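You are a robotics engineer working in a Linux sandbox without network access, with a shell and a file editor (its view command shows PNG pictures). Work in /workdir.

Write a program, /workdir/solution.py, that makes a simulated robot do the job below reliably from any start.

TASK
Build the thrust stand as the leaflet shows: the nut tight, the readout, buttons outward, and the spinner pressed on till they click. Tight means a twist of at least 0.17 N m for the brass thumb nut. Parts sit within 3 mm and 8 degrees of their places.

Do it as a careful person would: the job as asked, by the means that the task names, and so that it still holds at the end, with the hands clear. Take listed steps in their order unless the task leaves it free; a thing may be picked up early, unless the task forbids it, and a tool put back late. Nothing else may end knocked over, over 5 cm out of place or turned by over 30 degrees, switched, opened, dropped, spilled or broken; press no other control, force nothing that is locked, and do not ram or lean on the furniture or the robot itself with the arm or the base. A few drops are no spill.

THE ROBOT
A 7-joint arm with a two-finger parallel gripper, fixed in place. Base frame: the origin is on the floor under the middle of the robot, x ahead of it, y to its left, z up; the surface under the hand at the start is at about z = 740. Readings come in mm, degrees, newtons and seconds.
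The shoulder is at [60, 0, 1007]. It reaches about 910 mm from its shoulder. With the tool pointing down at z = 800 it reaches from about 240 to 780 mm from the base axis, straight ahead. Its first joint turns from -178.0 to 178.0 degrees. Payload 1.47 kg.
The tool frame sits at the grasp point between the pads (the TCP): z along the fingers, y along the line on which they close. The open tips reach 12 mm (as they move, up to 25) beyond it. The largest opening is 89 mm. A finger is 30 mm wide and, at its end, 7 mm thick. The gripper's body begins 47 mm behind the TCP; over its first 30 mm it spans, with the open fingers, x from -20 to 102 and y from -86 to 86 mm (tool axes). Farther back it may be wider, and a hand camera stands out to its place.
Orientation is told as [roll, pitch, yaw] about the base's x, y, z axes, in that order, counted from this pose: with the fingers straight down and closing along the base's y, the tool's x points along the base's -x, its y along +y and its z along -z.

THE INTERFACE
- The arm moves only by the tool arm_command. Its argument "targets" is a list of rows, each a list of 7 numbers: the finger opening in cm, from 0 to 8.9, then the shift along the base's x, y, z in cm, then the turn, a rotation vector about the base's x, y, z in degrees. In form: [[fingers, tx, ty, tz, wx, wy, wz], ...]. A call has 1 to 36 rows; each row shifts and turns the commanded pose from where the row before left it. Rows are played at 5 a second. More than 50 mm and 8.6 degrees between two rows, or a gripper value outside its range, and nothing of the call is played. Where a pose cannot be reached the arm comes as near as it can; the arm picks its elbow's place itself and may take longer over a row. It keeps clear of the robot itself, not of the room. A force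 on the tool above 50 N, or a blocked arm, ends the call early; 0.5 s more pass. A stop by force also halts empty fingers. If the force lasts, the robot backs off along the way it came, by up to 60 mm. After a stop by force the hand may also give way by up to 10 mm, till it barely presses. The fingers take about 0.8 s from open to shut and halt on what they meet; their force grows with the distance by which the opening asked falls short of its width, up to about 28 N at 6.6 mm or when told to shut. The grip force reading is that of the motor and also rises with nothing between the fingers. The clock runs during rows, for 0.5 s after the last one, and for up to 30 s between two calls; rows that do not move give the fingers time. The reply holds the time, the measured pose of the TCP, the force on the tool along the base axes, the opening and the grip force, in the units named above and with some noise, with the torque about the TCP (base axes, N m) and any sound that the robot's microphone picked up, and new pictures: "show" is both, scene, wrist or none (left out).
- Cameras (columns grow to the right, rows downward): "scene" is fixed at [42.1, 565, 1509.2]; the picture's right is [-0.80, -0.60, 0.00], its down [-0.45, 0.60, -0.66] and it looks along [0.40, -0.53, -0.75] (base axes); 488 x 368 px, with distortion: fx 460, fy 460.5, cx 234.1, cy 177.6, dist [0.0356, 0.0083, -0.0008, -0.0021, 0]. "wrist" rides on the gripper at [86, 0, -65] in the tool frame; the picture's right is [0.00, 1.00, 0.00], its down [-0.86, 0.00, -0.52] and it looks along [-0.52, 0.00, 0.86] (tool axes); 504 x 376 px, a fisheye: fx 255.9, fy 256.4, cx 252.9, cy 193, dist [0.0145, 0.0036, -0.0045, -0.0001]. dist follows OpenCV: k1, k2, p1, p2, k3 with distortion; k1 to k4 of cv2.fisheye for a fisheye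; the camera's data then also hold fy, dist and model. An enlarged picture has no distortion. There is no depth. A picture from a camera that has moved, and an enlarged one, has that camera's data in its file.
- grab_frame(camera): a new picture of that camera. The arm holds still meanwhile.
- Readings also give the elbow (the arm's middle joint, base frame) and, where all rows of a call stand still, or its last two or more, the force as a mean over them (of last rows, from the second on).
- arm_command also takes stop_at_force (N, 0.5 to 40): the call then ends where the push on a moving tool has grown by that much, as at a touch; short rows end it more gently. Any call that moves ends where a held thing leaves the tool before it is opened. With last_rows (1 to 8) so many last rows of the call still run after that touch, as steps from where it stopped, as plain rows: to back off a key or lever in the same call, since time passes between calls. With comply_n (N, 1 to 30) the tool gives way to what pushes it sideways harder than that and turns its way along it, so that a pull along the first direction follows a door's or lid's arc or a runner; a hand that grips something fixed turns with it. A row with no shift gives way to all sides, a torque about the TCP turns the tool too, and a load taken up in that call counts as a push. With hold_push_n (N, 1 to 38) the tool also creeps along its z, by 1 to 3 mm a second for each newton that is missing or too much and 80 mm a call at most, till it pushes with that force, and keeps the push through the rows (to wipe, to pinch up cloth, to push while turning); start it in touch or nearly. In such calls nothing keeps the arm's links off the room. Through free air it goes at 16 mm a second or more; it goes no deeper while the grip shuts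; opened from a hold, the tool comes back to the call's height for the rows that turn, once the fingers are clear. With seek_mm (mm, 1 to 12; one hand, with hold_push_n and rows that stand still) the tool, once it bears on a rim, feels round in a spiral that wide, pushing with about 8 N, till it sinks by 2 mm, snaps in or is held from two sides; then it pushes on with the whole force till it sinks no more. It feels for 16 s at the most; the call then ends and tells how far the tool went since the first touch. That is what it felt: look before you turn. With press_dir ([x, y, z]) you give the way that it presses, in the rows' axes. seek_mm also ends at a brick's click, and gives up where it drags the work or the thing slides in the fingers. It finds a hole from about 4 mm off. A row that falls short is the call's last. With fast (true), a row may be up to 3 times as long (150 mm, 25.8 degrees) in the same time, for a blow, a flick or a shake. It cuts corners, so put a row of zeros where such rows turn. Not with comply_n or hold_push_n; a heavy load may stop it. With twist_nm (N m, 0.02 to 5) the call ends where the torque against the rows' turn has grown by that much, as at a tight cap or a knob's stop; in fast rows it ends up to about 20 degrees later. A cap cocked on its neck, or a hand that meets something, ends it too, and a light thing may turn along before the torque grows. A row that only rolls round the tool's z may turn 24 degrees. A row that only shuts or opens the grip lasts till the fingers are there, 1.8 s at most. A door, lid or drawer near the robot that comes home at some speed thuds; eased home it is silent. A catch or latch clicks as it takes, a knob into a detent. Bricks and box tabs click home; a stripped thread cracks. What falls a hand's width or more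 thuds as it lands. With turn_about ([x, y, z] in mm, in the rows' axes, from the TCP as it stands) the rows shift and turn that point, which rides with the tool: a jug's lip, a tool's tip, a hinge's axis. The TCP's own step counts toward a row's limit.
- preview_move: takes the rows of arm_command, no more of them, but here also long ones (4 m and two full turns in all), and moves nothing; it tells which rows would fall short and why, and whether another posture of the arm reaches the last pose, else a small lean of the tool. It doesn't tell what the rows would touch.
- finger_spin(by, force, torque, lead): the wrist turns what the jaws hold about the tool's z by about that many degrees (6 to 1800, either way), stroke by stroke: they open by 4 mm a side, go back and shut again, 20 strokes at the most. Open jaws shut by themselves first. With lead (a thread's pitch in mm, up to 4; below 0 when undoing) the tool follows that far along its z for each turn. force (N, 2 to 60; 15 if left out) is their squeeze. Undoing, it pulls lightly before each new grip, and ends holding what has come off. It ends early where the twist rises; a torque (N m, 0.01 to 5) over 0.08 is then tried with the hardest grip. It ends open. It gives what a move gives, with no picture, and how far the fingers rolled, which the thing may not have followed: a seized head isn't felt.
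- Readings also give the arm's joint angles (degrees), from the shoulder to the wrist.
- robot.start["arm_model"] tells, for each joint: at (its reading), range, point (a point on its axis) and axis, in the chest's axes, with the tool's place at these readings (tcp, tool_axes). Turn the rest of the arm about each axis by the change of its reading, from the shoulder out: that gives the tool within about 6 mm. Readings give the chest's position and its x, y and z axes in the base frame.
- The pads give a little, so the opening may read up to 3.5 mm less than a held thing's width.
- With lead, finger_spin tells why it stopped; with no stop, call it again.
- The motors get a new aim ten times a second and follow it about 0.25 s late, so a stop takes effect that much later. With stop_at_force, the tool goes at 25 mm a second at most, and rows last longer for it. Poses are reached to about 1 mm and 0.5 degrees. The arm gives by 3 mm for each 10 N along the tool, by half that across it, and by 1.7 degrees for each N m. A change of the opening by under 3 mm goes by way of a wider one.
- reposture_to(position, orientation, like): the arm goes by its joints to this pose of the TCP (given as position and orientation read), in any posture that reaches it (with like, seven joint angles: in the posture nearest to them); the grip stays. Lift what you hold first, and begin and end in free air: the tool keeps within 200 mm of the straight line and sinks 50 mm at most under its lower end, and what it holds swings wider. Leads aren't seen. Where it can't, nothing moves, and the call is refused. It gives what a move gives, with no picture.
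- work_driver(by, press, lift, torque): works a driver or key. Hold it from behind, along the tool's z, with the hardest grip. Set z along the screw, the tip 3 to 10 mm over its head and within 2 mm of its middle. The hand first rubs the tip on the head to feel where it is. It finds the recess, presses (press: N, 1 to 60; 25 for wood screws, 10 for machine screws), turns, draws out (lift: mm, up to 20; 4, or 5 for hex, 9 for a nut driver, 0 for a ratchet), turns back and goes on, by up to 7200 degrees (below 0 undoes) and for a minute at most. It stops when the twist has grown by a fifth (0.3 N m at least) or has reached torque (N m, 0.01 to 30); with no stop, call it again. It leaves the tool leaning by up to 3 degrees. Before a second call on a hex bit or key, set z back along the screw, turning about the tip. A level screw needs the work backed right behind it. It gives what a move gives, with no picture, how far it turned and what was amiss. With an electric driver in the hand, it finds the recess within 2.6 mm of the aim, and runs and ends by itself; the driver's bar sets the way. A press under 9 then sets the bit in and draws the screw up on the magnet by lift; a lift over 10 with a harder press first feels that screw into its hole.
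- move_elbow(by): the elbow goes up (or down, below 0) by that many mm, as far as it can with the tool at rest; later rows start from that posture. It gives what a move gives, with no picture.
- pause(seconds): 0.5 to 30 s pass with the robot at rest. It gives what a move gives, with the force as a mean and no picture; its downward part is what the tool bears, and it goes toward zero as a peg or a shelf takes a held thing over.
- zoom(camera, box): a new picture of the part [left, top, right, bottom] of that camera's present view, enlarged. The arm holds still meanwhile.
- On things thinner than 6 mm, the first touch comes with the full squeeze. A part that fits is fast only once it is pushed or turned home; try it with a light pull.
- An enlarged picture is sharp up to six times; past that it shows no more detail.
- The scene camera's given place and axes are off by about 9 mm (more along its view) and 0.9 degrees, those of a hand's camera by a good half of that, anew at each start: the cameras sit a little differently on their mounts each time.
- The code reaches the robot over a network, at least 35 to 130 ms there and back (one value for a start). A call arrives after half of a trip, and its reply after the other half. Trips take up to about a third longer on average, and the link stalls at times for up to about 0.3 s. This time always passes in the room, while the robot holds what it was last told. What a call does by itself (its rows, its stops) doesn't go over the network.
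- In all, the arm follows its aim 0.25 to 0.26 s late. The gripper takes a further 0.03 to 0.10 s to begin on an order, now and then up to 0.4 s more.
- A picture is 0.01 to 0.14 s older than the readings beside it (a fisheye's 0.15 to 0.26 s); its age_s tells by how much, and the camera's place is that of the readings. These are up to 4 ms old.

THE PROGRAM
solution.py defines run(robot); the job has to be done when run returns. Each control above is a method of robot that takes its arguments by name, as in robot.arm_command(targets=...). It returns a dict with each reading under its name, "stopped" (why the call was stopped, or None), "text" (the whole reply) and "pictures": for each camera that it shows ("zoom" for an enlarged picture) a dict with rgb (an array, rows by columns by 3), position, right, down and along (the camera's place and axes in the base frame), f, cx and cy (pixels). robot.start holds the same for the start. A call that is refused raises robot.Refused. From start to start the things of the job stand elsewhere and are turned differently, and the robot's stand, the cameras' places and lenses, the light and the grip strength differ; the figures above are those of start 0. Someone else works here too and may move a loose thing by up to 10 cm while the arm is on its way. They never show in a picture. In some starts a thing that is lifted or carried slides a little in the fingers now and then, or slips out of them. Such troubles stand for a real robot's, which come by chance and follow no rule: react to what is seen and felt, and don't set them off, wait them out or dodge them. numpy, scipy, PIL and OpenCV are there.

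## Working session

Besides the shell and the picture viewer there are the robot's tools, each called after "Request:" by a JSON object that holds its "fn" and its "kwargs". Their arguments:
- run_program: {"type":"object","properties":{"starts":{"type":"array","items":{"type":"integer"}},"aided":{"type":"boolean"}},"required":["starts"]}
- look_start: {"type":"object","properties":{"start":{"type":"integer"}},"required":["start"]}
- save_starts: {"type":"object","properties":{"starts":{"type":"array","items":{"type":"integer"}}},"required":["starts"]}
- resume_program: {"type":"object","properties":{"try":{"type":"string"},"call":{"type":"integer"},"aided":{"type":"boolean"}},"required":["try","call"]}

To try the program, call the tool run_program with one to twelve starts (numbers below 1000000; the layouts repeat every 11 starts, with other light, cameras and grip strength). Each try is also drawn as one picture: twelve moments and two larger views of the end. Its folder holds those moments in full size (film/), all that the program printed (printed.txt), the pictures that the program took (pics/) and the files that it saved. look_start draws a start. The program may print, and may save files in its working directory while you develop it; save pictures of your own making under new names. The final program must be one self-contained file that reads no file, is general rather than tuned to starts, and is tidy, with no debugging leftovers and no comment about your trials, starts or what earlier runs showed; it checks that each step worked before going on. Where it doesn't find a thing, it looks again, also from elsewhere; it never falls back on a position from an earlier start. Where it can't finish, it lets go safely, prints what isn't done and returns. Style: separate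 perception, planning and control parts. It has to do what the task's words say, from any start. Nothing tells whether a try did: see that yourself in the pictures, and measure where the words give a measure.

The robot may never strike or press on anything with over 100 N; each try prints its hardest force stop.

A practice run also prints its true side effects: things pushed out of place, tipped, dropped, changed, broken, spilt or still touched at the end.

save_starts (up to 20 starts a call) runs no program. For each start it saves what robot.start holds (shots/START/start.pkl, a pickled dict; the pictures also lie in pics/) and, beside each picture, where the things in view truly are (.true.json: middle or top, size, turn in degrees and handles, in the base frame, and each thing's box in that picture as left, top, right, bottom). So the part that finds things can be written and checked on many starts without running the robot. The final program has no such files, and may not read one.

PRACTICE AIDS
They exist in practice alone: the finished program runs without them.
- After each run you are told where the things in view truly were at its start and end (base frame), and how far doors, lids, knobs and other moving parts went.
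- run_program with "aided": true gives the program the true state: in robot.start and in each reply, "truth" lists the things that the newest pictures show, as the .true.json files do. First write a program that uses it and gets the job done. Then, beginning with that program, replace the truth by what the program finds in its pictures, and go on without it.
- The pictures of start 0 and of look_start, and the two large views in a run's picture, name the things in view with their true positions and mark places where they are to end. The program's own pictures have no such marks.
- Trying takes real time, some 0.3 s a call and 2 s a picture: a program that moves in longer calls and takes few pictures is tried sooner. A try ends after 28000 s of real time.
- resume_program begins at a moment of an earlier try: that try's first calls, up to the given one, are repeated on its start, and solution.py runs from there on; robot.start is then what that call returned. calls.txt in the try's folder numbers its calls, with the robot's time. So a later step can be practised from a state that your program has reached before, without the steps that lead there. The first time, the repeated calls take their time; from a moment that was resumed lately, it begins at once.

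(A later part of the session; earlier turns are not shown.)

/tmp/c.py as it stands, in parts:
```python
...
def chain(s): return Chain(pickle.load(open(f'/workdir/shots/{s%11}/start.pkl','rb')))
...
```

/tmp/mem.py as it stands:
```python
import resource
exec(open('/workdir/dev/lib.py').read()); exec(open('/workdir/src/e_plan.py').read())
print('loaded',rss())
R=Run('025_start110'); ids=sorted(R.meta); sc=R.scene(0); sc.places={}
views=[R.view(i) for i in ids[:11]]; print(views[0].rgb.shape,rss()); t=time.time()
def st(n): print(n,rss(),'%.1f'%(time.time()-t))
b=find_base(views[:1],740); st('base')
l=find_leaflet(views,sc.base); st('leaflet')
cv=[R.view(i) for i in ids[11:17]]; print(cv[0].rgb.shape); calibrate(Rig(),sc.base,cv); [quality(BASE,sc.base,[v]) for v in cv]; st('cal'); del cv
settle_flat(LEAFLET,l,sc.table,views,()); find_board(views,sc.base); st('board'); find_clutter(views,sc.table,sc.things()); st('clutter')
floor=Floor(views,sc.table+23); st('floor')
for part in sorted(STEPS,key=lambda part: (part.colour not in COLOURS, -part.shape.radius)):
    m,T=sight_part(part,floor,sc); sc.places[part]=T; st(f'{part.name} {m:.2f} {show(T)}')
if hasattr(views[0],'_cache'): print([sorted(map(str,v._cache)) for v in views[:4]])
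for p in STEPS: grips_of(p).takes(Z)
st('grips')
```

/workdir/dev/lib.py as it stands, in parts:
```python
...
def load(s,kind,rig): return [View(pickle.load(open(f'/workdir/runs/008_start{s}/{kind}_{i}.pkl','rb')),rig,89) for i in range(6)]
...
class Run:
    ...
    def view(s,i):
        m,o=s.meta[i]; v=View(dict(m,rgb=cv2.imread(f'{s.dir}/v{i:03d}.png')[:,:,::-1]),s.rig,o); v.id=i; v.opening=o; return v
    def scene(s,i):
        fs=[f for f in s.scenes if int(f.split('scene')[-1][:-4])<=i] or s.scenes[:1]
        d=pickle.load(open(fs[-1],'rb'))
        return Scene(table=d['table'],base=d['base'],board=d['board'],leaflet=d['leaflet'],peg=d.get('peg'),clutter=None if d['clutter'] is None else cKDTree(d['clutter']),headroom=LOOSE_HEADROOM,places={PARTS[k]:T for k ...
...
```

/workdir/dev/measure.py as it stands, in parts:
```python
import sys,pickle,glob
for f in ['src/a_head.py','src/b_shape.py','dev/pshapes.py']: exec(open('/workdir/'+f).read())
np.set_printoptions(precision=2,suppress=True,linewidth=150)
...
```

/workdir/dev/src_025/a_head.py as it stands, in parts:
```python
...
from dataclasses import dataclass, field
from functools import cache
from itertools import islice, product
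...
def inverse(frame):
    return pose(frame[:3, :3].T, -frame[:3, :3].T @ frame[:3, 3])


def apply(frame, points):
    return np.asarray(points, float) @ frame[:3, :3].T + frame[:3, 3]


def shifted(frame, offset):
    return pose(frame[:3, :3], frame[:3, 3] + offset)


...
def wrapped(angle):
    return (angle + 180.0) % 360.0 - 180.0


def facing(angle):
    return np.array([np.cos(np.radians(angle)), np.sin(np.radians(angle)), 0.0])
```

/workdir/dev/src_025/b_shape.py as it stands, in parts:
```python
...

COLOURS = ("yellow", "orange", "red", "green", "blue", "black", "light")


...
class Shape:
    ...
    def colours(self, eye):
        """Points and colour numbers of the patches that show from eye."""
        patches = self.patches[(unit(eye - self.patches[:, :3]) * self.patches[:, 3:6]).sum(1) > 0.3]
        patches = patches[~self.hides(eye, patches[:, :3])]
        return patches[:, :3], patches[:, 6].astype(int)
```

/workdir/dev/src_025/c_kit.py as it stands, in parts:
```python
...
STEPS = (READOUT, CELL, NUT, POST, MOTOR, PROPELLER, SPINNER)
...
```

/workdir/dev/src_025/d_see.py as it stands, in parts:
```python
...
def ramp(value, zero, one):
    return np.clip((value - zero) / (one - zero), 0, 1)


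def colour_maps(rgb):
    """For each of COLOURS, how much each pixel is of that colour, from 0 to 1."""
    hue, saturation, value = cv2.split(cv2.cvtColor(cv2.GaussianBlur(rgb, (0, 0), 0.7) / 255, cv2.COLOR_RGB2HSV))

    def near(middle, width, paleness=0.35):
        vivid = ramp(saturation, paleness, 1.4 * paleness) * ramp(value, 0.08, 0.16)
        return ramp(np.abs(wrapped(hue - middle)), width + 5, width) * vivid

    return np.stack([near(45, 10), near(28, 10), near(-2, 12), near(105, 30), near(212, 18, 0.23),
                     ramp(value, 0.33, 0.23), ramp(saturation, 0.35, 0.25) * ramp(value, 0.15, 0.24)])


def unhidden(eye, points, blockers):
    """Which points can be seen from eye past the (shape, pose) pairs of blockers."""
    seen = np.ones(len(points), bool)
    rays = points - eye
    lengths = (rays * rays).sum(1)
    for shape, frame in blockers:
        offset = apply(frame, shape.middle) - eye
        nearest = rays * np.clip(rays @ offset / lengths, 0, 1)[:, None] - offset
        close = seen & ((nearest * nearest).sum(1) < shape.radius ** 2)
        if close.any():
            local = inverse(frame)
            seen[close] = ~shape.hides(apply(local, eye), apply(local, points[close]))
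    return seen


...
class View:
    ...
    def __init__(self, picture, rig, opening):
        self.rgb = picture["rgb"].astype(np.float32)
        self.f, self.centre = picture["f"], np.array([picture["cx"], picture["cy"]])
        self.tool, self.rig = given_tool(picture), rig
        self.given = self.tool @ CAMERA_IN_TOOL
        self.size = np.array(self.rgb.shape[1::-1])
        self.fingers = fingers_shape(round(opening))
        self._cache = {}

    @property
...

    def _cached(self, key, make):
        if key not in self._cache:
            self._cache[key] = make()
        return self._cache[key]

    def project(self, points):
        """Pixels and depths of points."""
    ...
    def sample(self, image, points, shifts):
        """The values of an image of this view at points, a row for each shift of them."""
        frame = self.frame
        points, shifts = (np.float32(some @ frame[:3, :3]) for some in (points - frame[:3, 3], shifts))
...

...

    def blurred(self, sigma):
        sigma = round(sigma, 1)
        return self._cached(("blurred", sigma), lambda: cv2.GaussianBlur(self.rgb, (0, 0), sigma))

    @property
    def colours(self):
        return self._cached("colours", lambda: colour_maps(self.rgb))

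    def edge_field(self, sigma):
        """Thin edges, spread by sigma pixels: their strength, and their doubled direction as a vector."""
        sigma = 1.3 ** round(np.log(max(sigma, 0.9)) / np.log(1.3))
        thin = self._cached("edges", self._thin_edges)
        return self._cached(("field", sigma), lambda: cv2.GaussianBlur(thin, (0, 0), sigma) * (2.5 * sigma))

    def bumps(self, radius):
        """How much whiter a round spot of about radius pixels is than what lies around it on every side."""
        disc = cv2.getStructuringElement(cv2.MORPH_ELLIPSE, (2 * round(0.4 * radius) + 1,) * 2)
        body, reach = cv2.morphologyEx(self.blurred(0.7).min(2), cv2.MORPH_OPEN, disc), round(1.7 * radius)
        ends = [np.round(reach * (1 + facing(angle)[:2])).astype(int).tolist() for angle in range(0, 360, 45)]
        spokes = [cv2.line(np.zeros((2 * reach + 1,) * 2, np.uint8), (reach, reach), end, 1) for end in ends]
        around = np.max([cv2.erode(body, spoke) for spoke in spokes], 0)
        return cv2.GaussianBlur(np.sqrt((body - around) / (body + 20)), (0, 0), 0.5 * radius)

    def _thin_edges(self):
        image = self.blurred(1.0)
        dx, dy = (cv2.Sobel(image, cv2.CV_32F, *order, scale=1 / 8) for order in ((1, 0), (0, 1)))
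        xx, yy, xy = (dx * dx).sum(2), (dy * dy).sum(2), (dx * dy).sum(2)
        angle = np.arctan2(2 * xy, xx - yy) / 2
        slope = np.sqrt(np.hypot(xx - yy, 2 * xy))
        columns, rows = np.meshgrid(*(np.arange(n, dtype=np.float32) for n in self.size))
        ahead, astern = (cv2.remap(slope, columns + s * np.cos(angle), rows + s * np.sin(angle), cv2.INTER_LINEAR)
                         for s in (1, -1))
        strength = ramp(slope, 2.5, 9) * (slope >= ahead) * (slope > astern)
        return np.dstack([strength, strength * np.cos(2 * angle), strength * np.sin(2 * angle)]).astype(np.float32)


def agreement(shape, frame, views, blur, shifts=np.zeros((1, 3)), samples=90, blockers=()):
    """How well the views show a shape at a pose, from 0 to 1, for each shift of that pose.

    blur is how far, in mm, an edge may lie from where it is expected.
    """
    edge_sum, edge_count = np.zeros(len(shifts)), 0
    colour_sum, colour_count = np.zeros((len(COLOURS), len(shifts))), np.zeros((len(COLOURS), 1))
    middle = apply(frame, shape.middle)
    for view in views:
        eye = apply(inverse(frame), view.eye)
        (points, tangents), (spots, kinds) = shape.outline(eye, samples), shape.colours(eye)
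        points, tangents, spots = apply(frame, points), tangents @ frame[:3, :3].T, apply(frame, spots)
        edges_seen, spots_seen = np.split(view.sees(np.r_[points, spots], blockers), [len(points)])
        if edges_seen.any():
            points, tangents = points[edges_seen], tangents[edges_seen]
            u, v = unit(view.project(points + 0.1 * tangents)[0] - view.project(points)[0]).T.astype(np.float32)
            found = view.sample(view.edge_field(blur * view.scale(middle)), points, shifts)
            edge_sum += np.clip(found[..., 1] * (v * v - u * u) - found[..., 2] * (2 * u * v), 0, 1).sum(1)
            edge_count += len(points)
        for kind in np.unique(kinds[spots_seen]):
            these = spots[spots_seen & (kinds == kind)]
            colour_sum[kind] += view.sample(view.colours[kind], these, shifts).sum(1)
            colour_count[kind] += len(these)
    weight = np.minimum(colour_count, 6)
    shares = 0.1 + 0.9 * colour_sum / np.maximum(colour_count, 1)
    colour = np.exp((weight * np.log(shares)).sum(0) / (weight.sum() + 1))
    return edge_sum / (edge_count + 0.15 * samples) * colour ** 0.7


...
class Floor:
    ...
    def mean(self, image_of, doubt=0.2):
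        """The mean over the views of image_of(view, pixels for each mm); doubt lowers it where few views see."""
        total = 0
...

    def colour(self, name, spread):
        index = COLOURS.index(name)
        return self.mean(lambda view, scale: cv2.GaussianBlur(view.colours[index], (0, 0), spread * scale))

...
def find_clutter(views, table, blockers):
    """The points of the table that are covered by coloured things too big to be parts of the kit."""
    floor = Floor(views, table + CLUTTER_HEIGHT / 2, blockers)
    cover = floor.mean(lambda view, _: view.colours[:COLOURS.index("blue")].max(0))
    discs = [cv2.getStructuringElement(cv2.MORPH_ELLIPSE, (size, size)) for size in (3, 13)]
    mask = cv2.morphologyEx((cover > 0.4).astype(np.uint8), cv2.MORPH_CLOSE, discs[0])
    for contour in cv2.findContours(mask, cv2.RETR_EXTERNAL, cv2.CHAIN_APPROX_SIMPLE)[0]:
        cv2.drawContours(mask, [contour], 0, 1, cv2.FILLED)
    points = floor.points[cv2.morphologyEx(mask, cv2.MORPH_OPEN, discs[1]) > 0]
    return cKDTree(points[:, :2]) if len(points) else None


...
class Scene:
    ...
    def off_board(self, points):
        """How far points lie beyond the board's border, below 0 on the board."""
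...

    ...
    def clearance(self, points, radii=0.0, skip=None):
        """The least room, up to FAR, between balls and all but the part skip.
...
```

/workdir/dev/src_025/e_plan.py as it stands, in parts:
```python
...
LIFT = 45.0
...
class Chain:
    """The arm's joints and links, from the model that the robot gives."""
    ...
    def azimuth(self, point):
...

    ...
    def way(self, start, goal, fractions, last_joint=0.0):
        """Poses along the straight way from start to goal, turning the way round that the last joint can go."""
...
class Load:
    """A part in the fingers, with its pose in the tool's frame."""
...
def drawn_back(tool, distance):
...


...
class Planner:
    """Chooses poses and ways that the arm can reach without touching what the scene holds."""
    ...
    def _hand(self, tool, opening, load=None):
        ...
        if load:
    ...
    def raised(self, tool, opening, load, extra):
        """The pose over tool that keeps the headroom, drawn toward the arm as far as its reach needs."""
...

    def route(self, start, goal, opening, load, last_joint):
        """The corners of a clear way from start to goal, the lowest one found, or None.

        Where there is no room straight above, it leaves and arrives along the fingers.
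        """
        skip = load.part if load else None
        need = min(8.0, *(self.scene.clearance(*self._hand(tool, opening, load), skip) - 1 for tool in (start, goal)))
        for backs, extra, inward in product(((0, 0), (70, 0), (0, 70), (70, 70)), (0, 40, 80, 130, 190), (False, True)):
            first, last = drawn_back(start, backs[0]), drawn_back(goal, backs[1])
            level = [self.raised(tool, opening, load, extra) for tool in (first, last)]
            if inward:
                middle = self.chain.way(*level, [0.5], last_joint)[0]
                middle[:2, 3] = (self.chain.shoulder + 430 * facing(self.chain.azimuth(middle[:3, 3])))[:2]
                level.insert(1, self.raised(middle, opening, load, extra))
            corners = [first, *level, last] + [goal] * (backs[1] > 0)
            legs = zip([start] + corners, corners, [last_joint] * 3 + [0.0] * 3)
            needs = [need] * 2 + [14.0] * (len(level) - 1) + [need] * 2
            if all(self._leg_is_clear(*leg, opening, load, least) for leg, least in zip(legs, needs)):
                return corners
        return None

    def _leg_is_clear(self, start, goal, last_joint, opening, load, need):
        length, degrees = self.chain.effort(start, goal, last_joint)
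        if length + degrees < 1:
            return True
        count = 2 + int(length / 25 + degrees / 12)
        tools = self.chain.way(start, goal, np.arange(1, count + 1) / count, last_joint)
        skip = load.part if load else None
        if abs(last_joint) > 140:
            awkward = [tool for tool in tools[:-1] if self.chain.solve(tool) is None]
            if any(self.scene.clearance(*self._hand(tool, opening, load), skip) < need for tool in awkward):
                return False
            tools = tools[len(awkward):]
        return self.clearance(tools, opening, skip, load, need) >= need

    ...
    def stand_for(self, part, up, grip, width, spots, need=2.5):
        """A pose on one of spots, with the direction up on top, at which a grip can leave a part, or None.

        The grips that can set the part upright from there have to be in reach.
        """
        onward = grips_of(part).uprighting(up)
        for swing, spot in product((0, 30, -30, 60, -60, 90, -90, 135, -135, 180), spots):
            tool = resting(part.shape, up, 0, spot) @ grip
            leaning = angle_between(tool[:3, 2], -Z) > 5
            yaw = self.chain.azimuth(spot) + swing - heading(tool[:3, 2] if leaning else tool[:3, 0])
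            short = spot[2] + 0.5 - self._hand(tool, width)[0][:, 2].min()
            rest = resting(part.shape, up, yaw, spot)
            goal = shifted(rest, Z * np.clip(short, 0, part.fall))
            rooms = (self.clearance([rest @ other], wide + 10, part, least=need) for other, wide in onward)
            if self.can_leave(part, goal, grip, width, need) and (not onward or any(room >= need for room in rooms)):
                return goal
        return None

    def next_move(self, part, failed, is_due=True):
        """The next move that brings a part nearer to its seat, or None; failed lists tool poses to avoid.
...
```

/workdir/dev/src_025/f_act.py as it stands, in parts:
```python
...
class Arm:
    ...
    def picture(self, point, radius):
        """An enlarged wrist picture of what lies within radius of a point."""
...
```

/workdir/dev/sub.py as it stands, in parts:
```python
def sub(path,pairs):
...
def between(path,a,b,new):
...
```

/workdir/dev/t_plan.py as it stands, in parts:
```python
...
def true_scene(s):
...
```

```bash
cd /workdir && python3 - <<'E'
exec(open('dev/sub.py').read())
between('src/e_plan.py','''    def route(self''','''    def _leg_is_clear''','''    def crossings(self, first, last, opening, load, last_joint):
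        """The corners of ways across from over one pose to over another, the lowest and most direct first.

        A held part is kept low till it is near its goal.
        """
        for inward, extra in product((False, True), (0, 25, 50, 80, 130, 190)):
            start, end = (self.raised(tool, opening, load, extra) for tool in (first, last))
            length = 1 + np.linalg.norm((end - start)[:2, 3])
            if inward:
                middle = self.chain.way(start, end, [0.5], last_joint)[0]
                middle[:2, 3] = (self.chain.shoulder + 430 * facing(self.chain.azimuth(middle[:3, 3])))[:2]
                yield [start, self.raised(middle, opening, load, extra), end]
                continue
            for ahead in ((130, 90), (190, 150)) if load and end[2, 3] > start[2, 3] + 15 else ():
                foot, top = self.chain.way(start, end, (1 - np.divide(ahead, length)).clip(0), last_joint)
                foot[2, 3], top[2, 3] = start[2, 3], end[2, 3]
                yield [start, foot, top, end]
            yield [start, end]

    def route(self, start, goal, opening, load, last_joint):
        """The corners of a clear way from start to goal, or None.

        Where there is no room straight above, it leaves and arrives along the fingers.
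        """
        skip = load.part if load else None
        need = min(8.0, *(self.scene.clearance(*self._hand(tool, opening, load), skip) - 1 for tool in (start, goal)))
        for backs in ((0, 0), (70, 0), (0, 70), (70, 70)):
            first, last = drawn_back(start, backs[0]), drawn_back(goal, backs[1])
            for across in self.crossings(first, last, opening, load, last_joint):
                corners = [first, *across, last] + [goal] * (backs[1] > 0)
                legs = zip([start] + corners, corners, [last_joint] * 3 + [0.0] * len(corners))
                needs = [need] * 2 + [14.0] * (len(across) - 1) + [need] * 2
                if all(self._leg_is_clear(*leg, opening, load, least) for leg, least in zip(legs, needs)):
                    return corners
        return None

''')
between('src/d_see.py','def colour_maps(rgb):','def unhidden','''def colour_map(rgb, name):
    """How much each pixel is of a colour, from 0 to 1."""
    hue, saturation, value = cv2.split(cv2.cvtColor(rgb / 255, cv2.COLOR_RGB2HSV))
    if name == "black":
        return ramp(value, 0.33, 0.23)
    if name == "light":
        return ramp(saturation, 0.35, 0.25) * ramp(value, 0.15, 0.24)
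    middle, width, paleness = HUES[name]
    vivid = ramp(saturation, paleness, 1.4 * paleness) * ramp(value, 0.08, 0.16)
    return ramp(np.abs(wrapped(hue - middle)), width + 5, width) * vivid


''')
sub('src/d_see.py',[('''        self.rgb = picture["rgb"].astype(np.float32)
''','''        self.rgb = picture["rgb"]
'''),('''        self._cache = {}
''',''),('''    def _cached(self, key, make):
        if key not in self._cache:
            self._cache[key] = make()
        return self._cache[key]

''',''),
('''found[..., 1] * (v * v - u * u) - found[..., 2] * (2 * u * v)''','''found[..., 0] * (v * v - u * u) - found[..., 1] * (2 * u * v)'''),
('view.sample(view.colours[kind], these','view.sample(view.colour(COLOURS[kind]), these'),
('''        index = COLOURS.index(name)
        return self.mean(lambda view, scale: cv2.GaussianBlur(view.colours[index], (0, 0), spread * scale))''','''        return self.mean(lambda view, scale: cv2.GaussianBlur(view.colour(name), (0, 0), spread * scale))'''),
('''view.colours[:COLOURS.index("blue")].max(0))''','''np.max([view.colour(name) for name in HUES if name != "blue"], 0))'''),
('''    def _thin_edges(self):
''','''    @lru_cache(maxsize=12)
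    def _thin_edges(self):
'''),
('''np.dstack([strength, strength * np.cos(2 * angle), strength * np.sin(2 * angle)])''','''np.dstack([strength * np.cos(2 * angle), strength * np.sin(2 * angle)])'''),
])
between('src/d_see.py','    def blurred(self, sigma):','    def bumps','''    def blurred(self, sigma):
        return self._blurred(round(sigma, 1))

    @lru_cache(maxsize=8)
    def _blurred(self, sigma):
        return cv2.GaussianBlur(np.float32(self.rgb), (0, 0), sigma)

    @lru_cache(maxsize=30)
    def colour(self, name):
        return colour_map(self.blurred(0.7), name)

    def edge_field(self, sigma):
        """Thin edges, spread by sigma pixels, as vectors of their strength and their doubled direction."""
        return self._spread_edges(1.3 ** round(np.log(max(sigma, 0.9)) / np.log(1.3)))

    @lru_cache(maxsize=14)
    def _spread_edges(self, sigma):
        return cv2.GaussianBlur(self._thin_edges(), (0, 0), sigma) * (2.5 * sigma)

''')
sub('src/a_head.py',[('from functools import cache','from functools import cache, lru_cache')])
sub('src/b_shape.py',[('''COLOURS = ("yellow", "orange", "red", "green", "blue", "black", "light")
''','''# The middle and the half width of each colour's hue, and its least saturation.
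HUES = {"yellow": (45, 10, 0.35), "orange": (28, 10, 0.35), "red": (-2, 12, 0.35), "green": (105, 30, 0.35),
        "blue": (212, 18, 0.23)}
COLOURS = (*HUES, "black", "light")
''')])
E
OMP_NUM_THREADS=1 python3 /tmp/mem.py; cat > /tmp/d.py <<'E'
import sys; sys.argv.append('x')
exec(open('/workdir/dev/t_plan.py').read().split("if __name__")[0])
for s in range(11):
    st=pickle.load(open(f'/workdir/shots/{s}/start.pkl','rb')); chain=Chain(st); scene=true_scene(s); pl=Planner(chain,scene)
    print('start',s)
    for part in STEPS:
        for k in range(4):
            t0=time.time(); m=pl.next_move(part,[]); T=scene.places[part]
            r=pl.route(shifted(T@m.grip,Z*LIFT),shifted(m.goal@m.grip,Z*((part.entry+20) if m.fits else 30)),m.width,Load(part,inverse(m.grip),m.width),0.0)
            P=[apply(c@inverse(m.grip),part.shape.points) for c in r]
            print(f'   {part.name:11s}','FIT ' if m.fits else 'down',' '.join(f'{np.linalg.norm((p.mean(0)-P[-1].mean(0))[:2]):.0f}/{p[:,2].min()-748:.0f}' for p in P),'off',round(max(scene.off_board(p.mean(0)) for p in P[2:])),'%.1fs'%(time.time()-t0))
            scene.places[part]=m.goal
            if m.fits: break
        scene.fitted.append(part)
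E
OMP_NUM_THREADS=1 timeout 500 python3 /tmp/d.py
```

```text
loaded (82, 83)
(504, 504, 3) (94, 93)
base (125, 127) 0.7
leaflet (206, 206) 3.9
(504, 504, 3)
cal (234, 234) 5.4
board (239, 239) 8.7
clutter (241, 243) 10.0
floor (237, 248) 10.6
propeller 0.44 [544.45 -35.99 744.21  -0.    -0.   106.15] (237, 248) 16.5
motor post 0.50 [348.54  48.56 747.55   0.    -0.    37.8 ] (237, 248) 18.1
readout 0.40 [567.33 172.49 748.     0.    -0.   -96.68] (237, 248) 30.7
motor 0.36 [356.01 125.87 748.13   0.     0.    93.59] (237, 248) 35.9
thumb nut 0.40 [345.34 376.62 746.11   0.    -0.    -0.95] (240, 248) 39.8
load cell 0.49 [ 331.64  238.53  747.78   12.85    5.63 -109.73] (244, 248) 63.2
spinner 0.53 [480.67 -93.85 749.16  13.89  -5.4   -4.3 ] (252, 252) 68.2
grips (253, 253) 71.1
start 0
   readout     FIT  151/45 151/86 0/86 0/47 off -77 1.4s
   load cell   FIT  172/41 172/41 136/41 94/81 0/81 0/81 off -18 2.5s
   thumb nut   FIT  234/45 234/45 129/45 90/81 0/81 0/81 off -64 1.7s
   motor post  FIT  142/45 142/45 129/45 89/79 0/79 0/79 off -18 1.1s
   motor       FIT  118/45 118/45 118/45 89/138 0/138 0/138 off -15 1.5s
   propeller   FIT  170/49 170/49 129/49 89/184 0/184 0/184 off -96 0.6s
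   spinner     FIT  214/45 214/45 189/45 149/184 0/184 0/184 off -48 1.7s
start 1
   readout     FIT  235/45 235/45 0/47 0/47 off -77 0.7s
   load cell   FIT  152/39 152/39 142/39 100/81 0/81 0/81 off -2 2.4s
   thumb nut   down 290/37 290/37 0/36 0/30 off -20 0.9s
   thumb nut   FIT  196/45 196/45 129/45 90/81 0/81 0/81 off -58 0.8s
   motor post  down 180/45 180/45 0/36 0/30 off -40 1.1s
   motor post  FIT  243/45 243/45 129/45 90/79 0/79 0/79 off -83 0.6s
   motor       FIT  260/45 260/45 130/45 90/138 0/138 0/138 off -74 0.8s
   propeller   FIT  171/49 171/49 129/49 89/184 0/184 0/184 off -96 0.5s
   spinner     FIT  272/37 272/37 189/37 149/184 0/184 0/184 off -47 0.9s
start 2
   readout     FIT  191/45 191/45 0/47 0/47 off -76 0.9s
   load cell   FIT  233/45 233/45 179/45 124/81 0/81 0/81 off -78 2.2s
   thumb nut   FIT  104/45 104/45 104/45 89/81 0/81 0/81 off -116 0.7s
   motor post  down 268/37 268/37 0/36 0/30 off -40 1.6s
   motor post  down 1/45 1/45 150/36 0/36 0/30 off 74 6.5s
   motor post  FIT  242/45 242/45 129/45 90/79 0/79 0/79 off -83 0.6s
   motor       FIT  220/45 220/45 129/45 90/138 0/138 0/138 off -74 0.7s
   propeller   FIT  170/49 170/49 129/49 89/184 0/184 0/184 off -97 0.5s
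   spinner     FIT  283/37 283/37 189/37 149/184 0/184 0/184 off -48 1.0s
start 3
   readout     FIT  113/41 113/41 0/47 0/47 off -76 1.1s
   load cell   FIT  164/45 164/45 129/45 89/81 0/81 0/81 off -104 2.2s
   thumb nut   FIT  285/37 285/37 130/37 90/81 0/81 0/81 off -85 0.8s
   motor post  down 234/45 234/45 0/36 0/30 off -40 0.5s
   motor post  FIT  242/45 242/45 129/45 90/79 0/79 0/79 off -83 0.5s
   motor       FIT  226/45 226/45 129/45 90/138 0/138 0/138 off -72 0.8s
   propeller   FIT  172/49 172/49 129/49 89/184 0/184 0/184 off -97 0.6s
   spinner     FIT  176/45 176/45 176/45 149/184 0/184 0/184 off -28 0.8s
start 4
   readout     FIT  256/41 256/86 0/86 0/47 off -76 1.2s
   load cell   FIT  234/45 234/45 128/45 89/81 0/81 0/81 off -109 2.1s
   thumb nut   FIT  176/45 176/45 129/45 90/81 0/81 0/81 off -44 0.7s
   motor post  FIT  211/45 211/45 129/45 90/79 0/79 0/79 off -107 0.6s
   motor       FIT  219/45 219/45 129/45 90/138 0/138 0/138 off -61 0.6s
   propeller   FIT  170/49 170/49 129/49 89/184 0/184 0/184 off -96 0.5s
   spinner     FIT  138/45 138/45 138/45 138/184 0/184 0/184 off -99 0.8s
start 5
   readout     FIT  150/45 150/86 0/86 0/47 off -76 1.1s
   load cell   FIT  208/45 208/86 0/86 0/81 off -132 4.1s
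   thumb nut   FIT  158/45 158/86 0/86 0/81 off -132 1.7s
   motor post  FIT  137/45 137/45 137/45 137/79 0/79 0/79 off -125 0.7s
   motor       FIT  286/37 286/37 130/37 90/138 0/138 0/138 off -107 0.7s
   propeller   FIT  171/49 171/49 129/49 89/184 0/184 0/184 off -96 0.5s
   spinner     FIT  161/45 161/45 161/45 149/184 0/184 0/184 off -21 0.8s
start 6
   readout     down 392/41 392/41 0/36 0/30 off -40 0.9s
   readout     FIT  248/45 248/45 0/47 0/47 off -76 1.0s
   load cell   FIT  208/45 208/86 0/86 0/81 off -132 3.9s
   thumb nut   down 217/45 217/45 0/36 0/30 off -20 0.7s
   thumb nut   FIT  212/45 212/45 129/45 90/81 0/81 0/81 off -64 0.8s
   motor post  FIT  146/45 134/61 134/61 134/79 0/79 0/79 off -129 1.5s
   motor       FIT  185/45 185/45 129/45 90/138 0/138 0/138 off -88 0.6s
   propeller   FIT  172/49 172/49 129/49 89/185 0/185 0/185 off -97 0.5s
   spinner     FIT  168/45 168/45 168/45 149/185 0/185 0/185 off -15 0.6s
start 7
   readout     FIT  267/41 267/86 0/86 0/48 off -77 1.1s
   load cell   down 213/37 213/37 0/36 0/31 off -58 2.5s
   load cell   down 362/46 362/166 0/166 0/31 off -59 4.9s
   load cell   down 358/46 358/116 0/116 0/31 off -62 3.9s
   load cell   FIT  197/46 197/46 137/46 94/82 0/82 0/82 off -106 2.4s
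   thumb nut   FIT  162/45 162/45 129/45 89/82 0/82 0/82 off -30 0.7s
   motor post  FIT  282/37 282/37 189/37 149/80 0/80 0/80 off -30 0.8s
   motor       FIT  175/45 175/45 129/45 89/139 0/139 0/139 off -107 0.6s
   propeller   FIT  170/49 170/49 129/49 89/185 0/185 0/185 off -96 0.5s
   spinner     down 191/37 191/37 0/36 0/31 off -60 1.1s
   spinner     FIT  177/46 177/46 177/46 149/185 0/185 0/185 off -60 0.6s
start 8
   readout     FIT  276/37 276/61 0/61 0/46 off -77 1.0s
   load cell   FIT  226/45 226/45 180/45 131/80 0/80 0/80 off -30 2.0s
   thumb nut   FIT  219/45 219/45 129/45 90/80 0/80 0/80 off -86 0.8s
   motor post  FIT  197/37 197/37 129/37 90/78 0/78 0/78 off -34 0.6s
   motor       FIT  159/45 159/45 159/45 149/137 0/137 0/137 off -4 0.6s
   propeller   FIT  170/49 170/49 129/49 89/183 0/183 0/183 off -95 0.5s
   spinner     FIT  130/45 130/45 130/45 130/183 0/183 0/183 off -107 1.0s
start 9
   readout     FIT  204/45 204/86 0/86 0/46 off -76 1.4s
   load cell   FIT  291/37 291/86 0/86 0/80 off -132 2.6s
   thumb nut   FIT  140/45 140/45 129/45 89/80 0/80 0/80 off -21 0.9s
   motor post  FIT  275/45 275/45 189/45 149/78 0/78 0/78 off -97 1.1s
   motor       FIT  142/45 142/45 142/45 142/137 0/137 0/137 off -96 0.8s
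   propeller   FIT  170/49 170/49 129/49 89/184 0/184 0/184 off -97 0.4s
   spinner     FIT  148/45 148/45 148/45 148/184 0/184 0/184 off -6 0.9s
start 10
   readout     FIT  243/45 243/86 0/86 0/46 off -77 1.4s
   load cell   FIT  270/41 270/41 161/41 106/80 0/80 0/80 off -97 2.1s
   thumb nut   FIT  239/37 239/37 189/37 149/80 0/80 0/80 off -4 1.1s
   motor post  FIT  329/37 329/37 130/37 90/78 0/78 0/78 off -78 0.8s
   motor       FIT  190/45 190/45 189/45 149/137 0/137 0/137 off -14 0.9s
   propeller   FIT  171/49 171/49 129/49 89/183 0/183 0/183 off -96 0.5s
   spinner     FIT  179/37 179/37 179/37 150/183 0/183 0/183 off 23 2.0s
```

```bash
cd /workdir && python3 - <<'E'
exec(open('dev/sub.py').read())
sub('src/e_plan.py',[('''                middle[:2, 3] = (self.chain.shoulder + 430 * facing(self.chain.azimuth(middle[:3, 3])))[:2]
''','''                line = self.chain.shoulder + np.outer(range(430, 700, 10), facing(self.chain.azimuth(middle[:3, 3])))
                middle[:2, 3] = line[np.argmin(self.scene.off_board(line).clip(0)) if load else 0, :2]
'''),
('''        for swing, spot in product((0, 30, -30, 60, -60, 90, -90, 135, -135, 180), spots):
''','''        for spot, swing in product(spots, (0, 30, -30, 60, -60, 90, -90, 135, -135, 180)):
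''')])
E
OMP_NUM_THREADS=1 timeout 500 python3 /tmp/d.py | grep -A1 "start\|down" | grep -v "^--\|readout     FIT"; OMP_NUM_THREADS=1 timeout 400 python3 dev/t_plan.py 2 7
```

```text
start 0
start 1
   thumb nut   down 290/37 290/37 0/36 0/30 off -20 0.8s
   thumb nut   FIT  196/45 196/45 129/45 90/81 0/81 0/81 off -58 0.8s
   motor post  down 180/45 180/45 0/36 0/30 off -40 1.0s
   motor post  FIT  243/45 243/45 129/45 90/79 0/79 0/79 off -83 0.6s
start 2
   motor post  down 268/37 268/37 0/36 0/30 off -40 1.6s
   motor post  down 1/45 1/45 40/36 0/36 0/30 off -8 6.3s
   motor post  FIT  242/45 242/45 129/45 90/79 0/79 0/79 off -83 0.6s
start 3
   motor post  down 234/45 234/45 0/36 0/30 off -40 0.5s
   motor post  FIT  242/45 242/45 129/45 90/79 0/79 0/79 off -83 0.6s
start 4
start 5
start 6
   readout     down 329/41 329/61 0/61 0/30 off -120 1.3s
   thumb nut   down 217/45 217/45 0/36 0/30 off -20 0.7s
   thumb nut   FIT  212/45 212/45 129/45 90/81 0/81 0/81 off -64 0.8s
start 7
   load cell   down 213/37 213/37 0/36 0/31 off -58 2.8s
   load cell   down 5/46 5/86 0/86 0/31 off -58 4.2s
   load cell   down 5/46 5/46 0/36 0/31 off -63 3.5s
   load cell   FIT  195/46 195/46 129/46 89/82 0/82 0/82 off -113 2.2s
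   spinner     down 191/37 191/37 0/36 0/31 off -60 1.1s
   spinner     FIT  177/46 177/46 177/46 149/185 0/185 0/185 off -60 0.6s
start 8
start 9
start 10
start 2
   motor post  down w22/40 r369 tilt 0->0 up [1. 0. 0.] q [ 27.   5.   0. 150.  -0.  24.  12.] -> [ 46.  36.  -0. 100.  -0.  44.   0.] 1.5 4 0.2
   motor post  down w22/40 r576 tilt 60->30 up [-0.  0.  1.] q [ 46.  46.  -0. 134.   0. -60.   0.] -> [ 43.  25.   2. 120.  59.  16.  94.] 3.1 5 3.0
   motor post  FIT  w22/40 r595 tilt 0->0 up [0. 0. 1.] q [46. 34. -0. 97. -0. 49. 60.] -> [ 22.  24.  -0. 104.  -0.  52.  18.] 0.3 6 0.1
start 7
   load cell   down w86/89 r805 tilt 30->30 up [0. 1. 0.] q [ 29.  71.  -1.  49. -23.  35.  45.] -> [ 37.  38.  -0. 113.  -0.  -1.   0.] 2.4 6 0.2
   load cell   down w20/38 r642 tilt 53->38 up [1. 0. 0.] q [ 52.  60.  -1.  67. -51.  78. 128.] -> [ 48.  42.  -2.  95. -54.  43. -69.] 3.7 4 0.5
   load cell   down w22/40 r634 tilt 52->38 up [-0.  0.  1.] q [  28.   35.    4.  110.  111.   28. -139.] -> [25. 54.  1. 71. 39. 68. 59.] 3.1 4 0.2
   load cell   FIT  w22/40 r647 tilt 0->0 up [0. 0. 1.] q [ 39.  47.  -0.  80.  -0.  53. -88.] -> [ 21.  34.  -0.  97.  -0.  49. -68.] 2.5 6 0.2
   spinner     down w20/33 r727 tilt 8->8 up [-0.  0.  1.] q [   4.   63.   -0.   54.   -5.   57. -140.] -> [ -2.  26.   0. 118.   8.  30. 143.] 0.8 4 0.3
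   spinner     FIT  w20/38 r540 tilt 0->0 up [0. 0. 1.] q [ -2.  29.  -0. 112.  -0.  39.   0.] -> [16. 22. -0. 94. -0. 64. 16.] 0.5 6 0.2
```

Request:
{"fn": "run_program", "kwargs": {"starts": [121,122,123,124,125,126,127,128,129,130]}}

```text
start 121: the program ran to its end; ended at 832 s after 373 calls; force stops 0; side effects: none; picture: runs/026_start121/film.png
truly, at the start (base frame, mm): thrust stand base middle [450.0, 139.0, 778.0], turned -89.0 degrees; load cell middle [329.0, 239.0, 761.0], turned -110.0 degrees; motor post middle [348.0, 49.0, 783.0], turned 127.0 degrees; test motor middle [356.0, 126.0, 776.0], turned -88.0 degrees; green test propeller middle [542.0, -40.0, 757.0], turned -74.0 degrees; brass thumb nut middle [347.0, 376.0, 755.0], turned -140.0 degrees; spinner cap middle [480.0, -99.0, 760.0], turned 123.0 degrees; readout module middle [568.0, 170.0, 758.0], turned -97.0 degrees; folded orange t-shirt middle [453.0, -315.0, 771.0], turned -89.0 degrees; folded orange t-shirt middle [462.0, -322.0, 750.0], turned -91.0 degrees
truly, at the end (base frame, mm): thrust stand base middle [450.0, 139.0, 778.0], turned -89.0 degrees; load cell middle [473.0, 148.0, 791.0], turned -89.0 degrees; motor post middle [473.0, 116.0, 831.0], turned 90.0 degrees; test motor middle [473.0, 115.0, 884.0], turned -180.0 degrees; green test propeller middle [473.0, 115.0, 899.0], turned -89.0 degrees; brass thumb nut middle [472.0, 179.0, 803.0], turned 58.0 degrees; spinner cap middle [473.0, 115.0, 917.0], turned 122.0 degrees; readout module middle [416.0, 159.0, 776.0], turned -89.0 degrees; grey work board middle [480.0, 139.0, 749.0], turned -89.0 degrees; thrust stand leaflet middle [763.0, 102.0, 873.0], turned -93.0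 degrees
readout: the fingers did not close on it
readout: it has slid too far in the fingers
The thrust stand is built.

start 122: the program ran to its end; ended at 827 s after 390 calls; force stops 0; side effects: none; picture: runs/026_start122/film.png
truly, at the start (base frame, mm): thrust stand base middle [530.0, 181.0, 778.0], turned -92.0 degrees; load cell middle [412.0, 133.0, 763.0], turned -135.0 degrees; motor post middle [640.0, 424.0, 783.0], turned 135.0 degrees; test motor middle [688.0, -63.0, 776.0], turned 119.0 degrees; green test propeller middle [612.0, -2.0, 757.0], turned -77.0 degrees; brass thumb nut middle [722.0, 300.0, 747.0], turned 30.0 degrees; spinner cap middle [564.0, -115.0, 752.0], turned -14.0 degrees; readout module middle [433.0, 430.0, 758.0], turned -77.0 degrees; grey work board middle [560.0, 180.0, 749.0], turned -92.0 degrees; folded orange t-shirt middle [553.0, -265.0, 771.0], turned -89.0 degrees
truly, at the end (base frame, mm): thrust stand base middle [530.0, 181.0, 778.0], turned -92.0 degrees; load cell middle [552.0, 189.0, 791.0], turned -93.0 degrees; motor post middle [551.0, 157.0, 831.0], turned 87.0 degrees; test motor middle [551.0, 157.0, 884.0], turned 87.0 degrees; green test propeller middle [551.0, 157.0, 899.0], turned -93.0 degrees; brass thumb nut middle [553.0, 220.0, 803.0], turned 148.0 degrees; spinner cap middle [551.0, 157.0, 917.0], turned -80.0 degrees; readout module middle [497.0, 203.0, 776.0], turned -93.0 degrees; grey work board middle [560.0, 180.0, 749.0], turned -92.0 degrees; thrust stand leaflet middle [880.0, 131.0, 873.0], turned -98.0 degrees
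The thrust stand is built.

start 123: the program ran to its end; ended at 824 s after 362 calls; force stops 0; side effects: none; picture: runs/026_start123/film.png
truly, at the start (base frame, mm): thrust stand base middle [556.0, 230.0, 778.0], turned -87.0 degrees; load cell middle [567.0, 465.0, 763.0], turned 85.0 degrees; motor post middle [399.0, 169.0, 751.0], turned -163.0 degrees; test motor middle [493.0, 6.0, 776.0], turned -159.0 degrees; green test propeller middle [656.0, 56.0, 757.0], turned -72.0 degrees; brass thumb nut middle [558.0, 375.0, 755.0], turned -153.0 degrees; spinner cap middle [622.0, -72.0, 752.0], turned 172.0 degrees; readout module middle [493.0, 438.0, 758.0], turned -27.0 degrees; folded orange t-shirt middle [553.0, -215.0, 771.0], turned -89.0 degrees; folded orange t-shirt middle [562.0, -222.0, 750.0], turned -91.0 degrees; grey work board middle [586.0, 232.0, 749.0], turned -87.0 degrees
truly, at the end (base frame, mm): thrust stand base middle [556.0, 230.0, 778.0], turned -87.0 degrees; load cell middle [577.0, 239.0, 791.0], turned -87.0 degrees; motor post middle [579.0, 207.0, 831.0], turned -177.0 degrees; test motor middle [579.0, 207.0, 884.0], turned 3.0 degrees; green test propeller middle [579.0, 207.0, 899.0], turned -88.0 degrees; brass thumb nut middle [575.0, 271.0, 803.0], turned 30.0 degrees; spinner cap middle [579.0, 207.0, 917.0], turned -90.0 degrees; readout module middle [520.0, 248.0, 776.0], turned -87.0 degrees; grey work board middle [586.0, 232.0, 749.0], turned -87.0 degrees; thrust stand leaflet middle [892.0, 254.0, 873.0], turned -93.0 degrees
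The thrust stand is built.

start 124: the program ran to its end; ended at 828 s after 379 calls; force stops 0; side effects: none; picture: runs/026_start124/film.png
truly, at the start (base frame, mm): thrust stand base middle [554.0, 227.0, 778.0], turned -89.0 degrees; load cell middle [538.0, 396.0, 763.0], turned -87.0 degrees; motor post middle [699.0, 342.0, 783.0], turned 153.0 degrees; test motor middle [712.0, 23.0, 776.0], turned 132.0 degrees; green test propeller middle [647.0, 48.0, 757.0], turned -74.0 degrees; brass thumb nut middle [468.0, 532.0, 747.0], turned -87.0 degrees; spinner cap middle [699.0, 78.0, 760.0], turned 177.0 degrees; readout module middle [437.0, 324.0, 757.0], turned 0.0 degrees; folded orange t-shirt middle [553.0, -215.0, 771.0], turned -89.0 degrees; folded orange t-shirt middle [562.0, -222.0, 750.0], turned -91.0 degrees
truly, at the end (base frame, mm): thrust stand base middle [554.0, 227.0, 778.0], turned -89.0 degrees; load cell middle [576.0, 235.0, 791.0], turned -89.0 degrees; motor post middle [577.0, 203.0, 831.0], turned -89.0 degrees; test motor middle [577.0, 203.0, 884.0], turned -89.0 degrees; green test propeller middle [576.0, 203.0, 899.0], turned -88.0 degrees; brass thumb nut middle [575.0, 267.0, 803.0], turned -173.0 degrees; spinner cap middle [577.0, 203.0, 917.0], turned -135.0 degrees; readout module middle [520.0, 246.0, 776.0], turned -89.0 degrees; grey work board middle [584.0, 227.0, 749.0], turned -89.0 degrees; thrust stand leaflet middle [888.0, 241.0, 873.0], turned -83.0 degrees
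propeller: it has slid too far in the fingers
The thrust stand is built.

start 125: the program ran to its end; ended at 788 s after 366 calls; force stops 0; side effects: none; picture: runs/026_start125/film.png
truly, at the start (base frame, mm): thrust stand base middle [483.0, 261.0, 778.0], turned -91.0 degrees; load cell middle [580.0, 489.0, 763.0], turned -70.0 degrees; motor post middle [467.0, 444.0, 783.0], turned 2.0 degrees; test motor middle [387.0, 421.0, 776.0], turned 35.0 degrees; green test propeller middle [568.0, 79.0, 757.0], turned -76.0 degrees; brass thumb nut middle [650.0, 401.0, 755.0], turned -27.0 degrees; spinner cap middle [474.0, 371.0, 760.0], turned 4.0 degrees; readout module middle [448.0, 537.0, 756.0], turned 58.0 degrees; grey work board middle [513.0, 260.0, 749.0], turned -91.0 degrees; folded orange t-shirt middle [503.0, -215.0, 771.0], turned -89.0 degrees
truly, at the end (base frame, mm): thrust stand base middle [483.0, 261.0, 778.0], turned -91.0 degrees; load cell middle [505.0, 268.0, 791.0], turned -92.0 degrees; motor post middle [504.0, 236.0, 831.0], turned -2.0 degrees; test motor middle [505.0, 237.0, 884.0], turned -2.0 degrees; green test propeller middle [504.0, 237.0, 899.0], turned -92.0 degrees; brass thumb nut middle [506.0, 300.0, 803.0], turned -173.0 degrees; spinner cap middle [505.0, 237.0, 917.0], turned -54.0 degrees; readout module middle [449.0, 282.0, 776.0], turned -91.0 degrees; grey work board middle [513.0, 260.0, 749.0], turned -91.0 degrees; thrust stand leaflet middle [812.0, 337.0, 873.0], turned -88.0 degrees
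motor: it has slipped in the fingers
The thrust stand is built.

start 126: the program ran to its end; ended at 683 s after 311 calls; force stops 0; side effects: none; picture: runs/026_start126/film.png
truly, at the start (base frame, mm): thrust stand base middle [488.0, 134.0, 778.0], turned -91.0 degrees; load cell middle [433.0, 329.0, 763.0], turned 59.0 degrees; motor post middle [505.0, 247.0, 783.0], turned -140.0 degrees; test motor middle [593.0, -163.0, 768.0], turned -92.0 degrees; green test propeller middle [574.0, -48.0, 757.0], turned -76.0 degrees; brass thumb nut middle [560.0, 324.0, 755.0], turned -110.0 degrees; spinner cap middle [400.0, 229.0, 760.0], turned -36.0 degrees; readout module middle [569.0, 252.0, 758.0], turned 176.0 degrees; folded orange t-shirt middle [503.0, -315.0, 771.0], turned -89.0 degrees; folded orange t-shirt middle [512.0, -322.0, 750.0], turned -91.0 degrees
truly, at the end (base frame, mm): thrust stand base middle [488.0, 134.0, 778.0], turned -91.0 degrees; load cell middle [511.0, 141.0, 791.0], turned -91.0 degrees; motor post middle [510.0, 110.0, 831.0], turned 178.0 degrees; test motor middle [510.0, 110.0, 884.0], turned -2.0 degrees; green test propeller middle [510.0, 110.0, 899.0], turned -91.0 degrees; brass thumb nut middle [511.0, 174.0, 803.0], turned 129.0 degrees; spinner cap middle [510.0, 110.0, 917.0], turned -129.0 degrees; readout module middle [455.0, 155.0, 776.0], turned -91.0 degrees; grey work board middle [518.0, 133.0, 749.0], turned -91.0 degrees; thrust stand leaflet middle [832.0, 98.0, 873.0], turned -97.0 degrees
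The thrust stand is built.

start 127: the program ran to its end; ended at 906 s after 427 calls; force stops 0; side effects: none; picture: runs/026_start127/film.png
truly, at the start (base frame, mm): thrust stand base middle [642.0, 218.0, 778.0], turned -87.0 degrees; load cell middle [530.0, 383.0, 763.0], turned -156.0 degrees; motor post middle [676.0, 342.0, 783.0], turned 55.0 degrees; test motor middle [610.0, 20.0, 776.0], turned -117.0 degrees; green test propeller middle [740.0, 42.0, 757.0], turned -72.0 degrees; brass thumb nut middle [757.0, 441.0, 755.0], turned 71.0 degrees; spinner cap middle [541.0, 311.0, 760.0], turned -90.0 degrees; readout module middle [809.0, 372.0, 757.0], turned -70.0 degrees
truly, at the end (base frame, mm): thrust stand base middle [642.0, 218.0, 778.0], turned -87.0 degrees; load cell middle [664.0, 227.0, 791.0], turned -87.0 degrees; motor post middle [666.0, 195.0, 831.0], turned 93.0 degrees; test motor middle [666.0, 195.0, 884.0], turned -87.0 degrees; green test propeller middle [666.0, 195.0, 899.0], turned -88.0 degrees; brass thumb nut middle [662.0, 259.0, 803.0], turned 12.0 degrees; spinner cap middle [666.0, 195.0, 917.0], turned -25.0 degrees; readout module middle [607.0, 236.0, 776.0], turned -87.0 degrees; grey work board middle [672.0, 219.0, 749.0], turned -87.0 degrees; thrust stand leaflet middle [987.0, 328.0, 873.0], turned -83.0 degrees
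thumb nut: the fingers did not close on it
The thrust stand is built.

start 128: the program ran to its end; ended at 912 s after 393 calls; force stops 0; side effects: none; picture: runs/026_start128/film.png
truly, at the start (base frame, mm): thrust stand base middle [590.0, 185.0, 778.0], turned -90.0 degrees; load cell middle [788.0, 352.0, 751.0], turned 91.0 degrees; motor post middle [460.0, 398.0, 775.0], turned 154.0 degrees; test motor middle [623.0, -14.0, 776.0], turned 167.0 degrees; green test propeller middle [680.0, 5.0, 757.0], turned -75.0 degrees; brass thumb nut middle [483.0, 323.0, 755.0], turned 82.0 degrees; spinner cap middle [783.0, 41.0, 752.0], turned -153.0 degrees; readout module middle [491.0, 464.0, 755.0], turned 157.0 degrees; folded orange t-shirt middle [603.0, -265.0, 771.0], turned -89.0 degrees; folded orange t-shirt middle [612.0, -272.0, 750.0], turned -91.0 degrees; grey work board middle [620.0, 185.0, 749.0], turned -90.0 degrees
truly, at the end (base frame, mm): thrust stand base middle [590.0, 185.0, 778.0], turned -90.0 degrees; load cell middle [612.0, 193.0, 791.0], turned -90.0 degrees; motor post middle [612.0, 161.0, 831.0], turned 90.0 degrees; test motor middle [612.0, 161.0, 884.0], turned -90.0 degrees; green test propeller middle [613.0, 161.0, 899.0], turned -88.0 degrees; brass thumb nut middle [612.0, 225.0, 803.0], turned -16.0 degrees; spinner cap middle [612.0, 161.0, 917.0], turned 86.0 degrees; readout module middle [556.0, 205.0, 776.0], turned -90.0 degrees; grey work board middle [620.0, 185.0, 749.0], turned -90.0 degrees; thrust stand leaflet middle [926.0, 170.0, 873.0], turned -88.0 degrees
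The thrust stand is built.

start 129: the program ran to its end; ended at 995 s after 464 calls; force stops 0; side effects: none; picture: runs/026_start129/film.png
truly, at the start (base frame, mm): thrust stand base middle [440.0, 135.0, 778.0], turned -90.0 degrees; load cell middle [349.0, 332.0, 763.0], turned 77.0 degrees; motor post middle [634.0, 205.0, 775.0], turned -171.0 degrees; test motor middle [332.0, 204.0, 776.0], turned -54.0 degrees; green test propeller middle [530.0, -45.0, 757.0], turned -75.0 degrees; brass thumb nut middle [565.0, 367.0, 755.0], turned -17.0 degrees; spinner cap middle [446.0, -18.0, 760.0], turned 103.0 degrees; readout module middle [372.0, 429.0, 750.0], turned -137.0 degrees; grey work board middle [470.0, 135.0, 749.0], turned -90.0 degrees
truly, at the end (base frame, mm): thrust stand base middle [440.0, 135.0, 778.0], turned -90.0 degrees; load cell middle [463.0, 143.0, 791.0], turned -89.0 degrees; motor post middle [463.0, 111.0, 831.0], turned -89.0 degrees; test motor middle [463.0, 111.0, 884.0], turned 1.0 degrees; green test propeller middle [463.0, 112.0, 899.0], turned -88.0 degrees; brass thumb nut middle [462.0, 175.0, 803.0], turned -75.0 degrees; spinner cap middle [463.0, 111.0, 917.0], turned -137.0 degrees; readout module middle [406.0, 155.0, 776.0], turned -90.0 degrees; grey work board middle [470.0, 135.0, 749.0], turned -90.0 degrees; thrust stand leaflet middle [792.0, 83.0, 873.0], turned -82.0 degrees
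readout: stopped in row 9: the held thing left the tool; the commanded pose is now the measured one
load cell: stopped in row 9: the held thing left the tool; the commanded pose is now the measured one
The thrust stand is built.

start 130: the program ran to its end; ended at 717 s after 325 calls; force stops 0; side effects: none; picture: runs/026_start130/film.png
truly, at the start (base frame, mm): thrust stand base middle [545.0, 90.0, 778.0], turned -87.0 degrees; load cell middle [583.0, 386.0, 755.0], turned -169.0 degrees; motor post middle [514.0, 337.0, 783.0], turned 53.0 degrees; test motor middle [551.0, -74.0, 776.0], turned 21.0 degrees; green test propeller middle [643.0, -86.0, 757.0], turned -72.0 degrees; brass thumb nut middle [441.0, 196.0, 755.0], turned -52.0 degrees; spinner cap middle [438.0, 137.0, 760.0], turned 159.0 degrees; readout module middle [461.0, 306.0, 758.0], turned 87.0 degrees; grey work board middle [575.0, 91.0, 749.0], turned -87.0 degrees
truly, at the end (base frame, mm): thrust stand base middle [545.0, 90.0, 778.0], turned -87.0 degrees; load cell middle [566.0, 98.0, 791.0], turned -87.0 degrees; motor post middle [568.0, 67.0, 831.0], turned -87.0 degrees; test motor middle [568.0, 67.0, 884.0], turned 93.0 degrees; green test propeller middle [568.0, 66.0, 899.0], turned -88.0 degrees; brass thumb nut middle [565.0, 131.0, 803.0], turned 132.0 degrees; spinner cap middle [568.0, 67.0, 917.0], turned 139.0 degrees; readout module middle [510.0, 108.0, 776.0], turned -87.0 degrees; grey work board middle [575.0, 91.0, 749.0], turned -87.0 degrees; thrust stand leaflet middle [852.0, 76.0, 873.0], turned -89.0 degrees
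The thrust stand is built.
```

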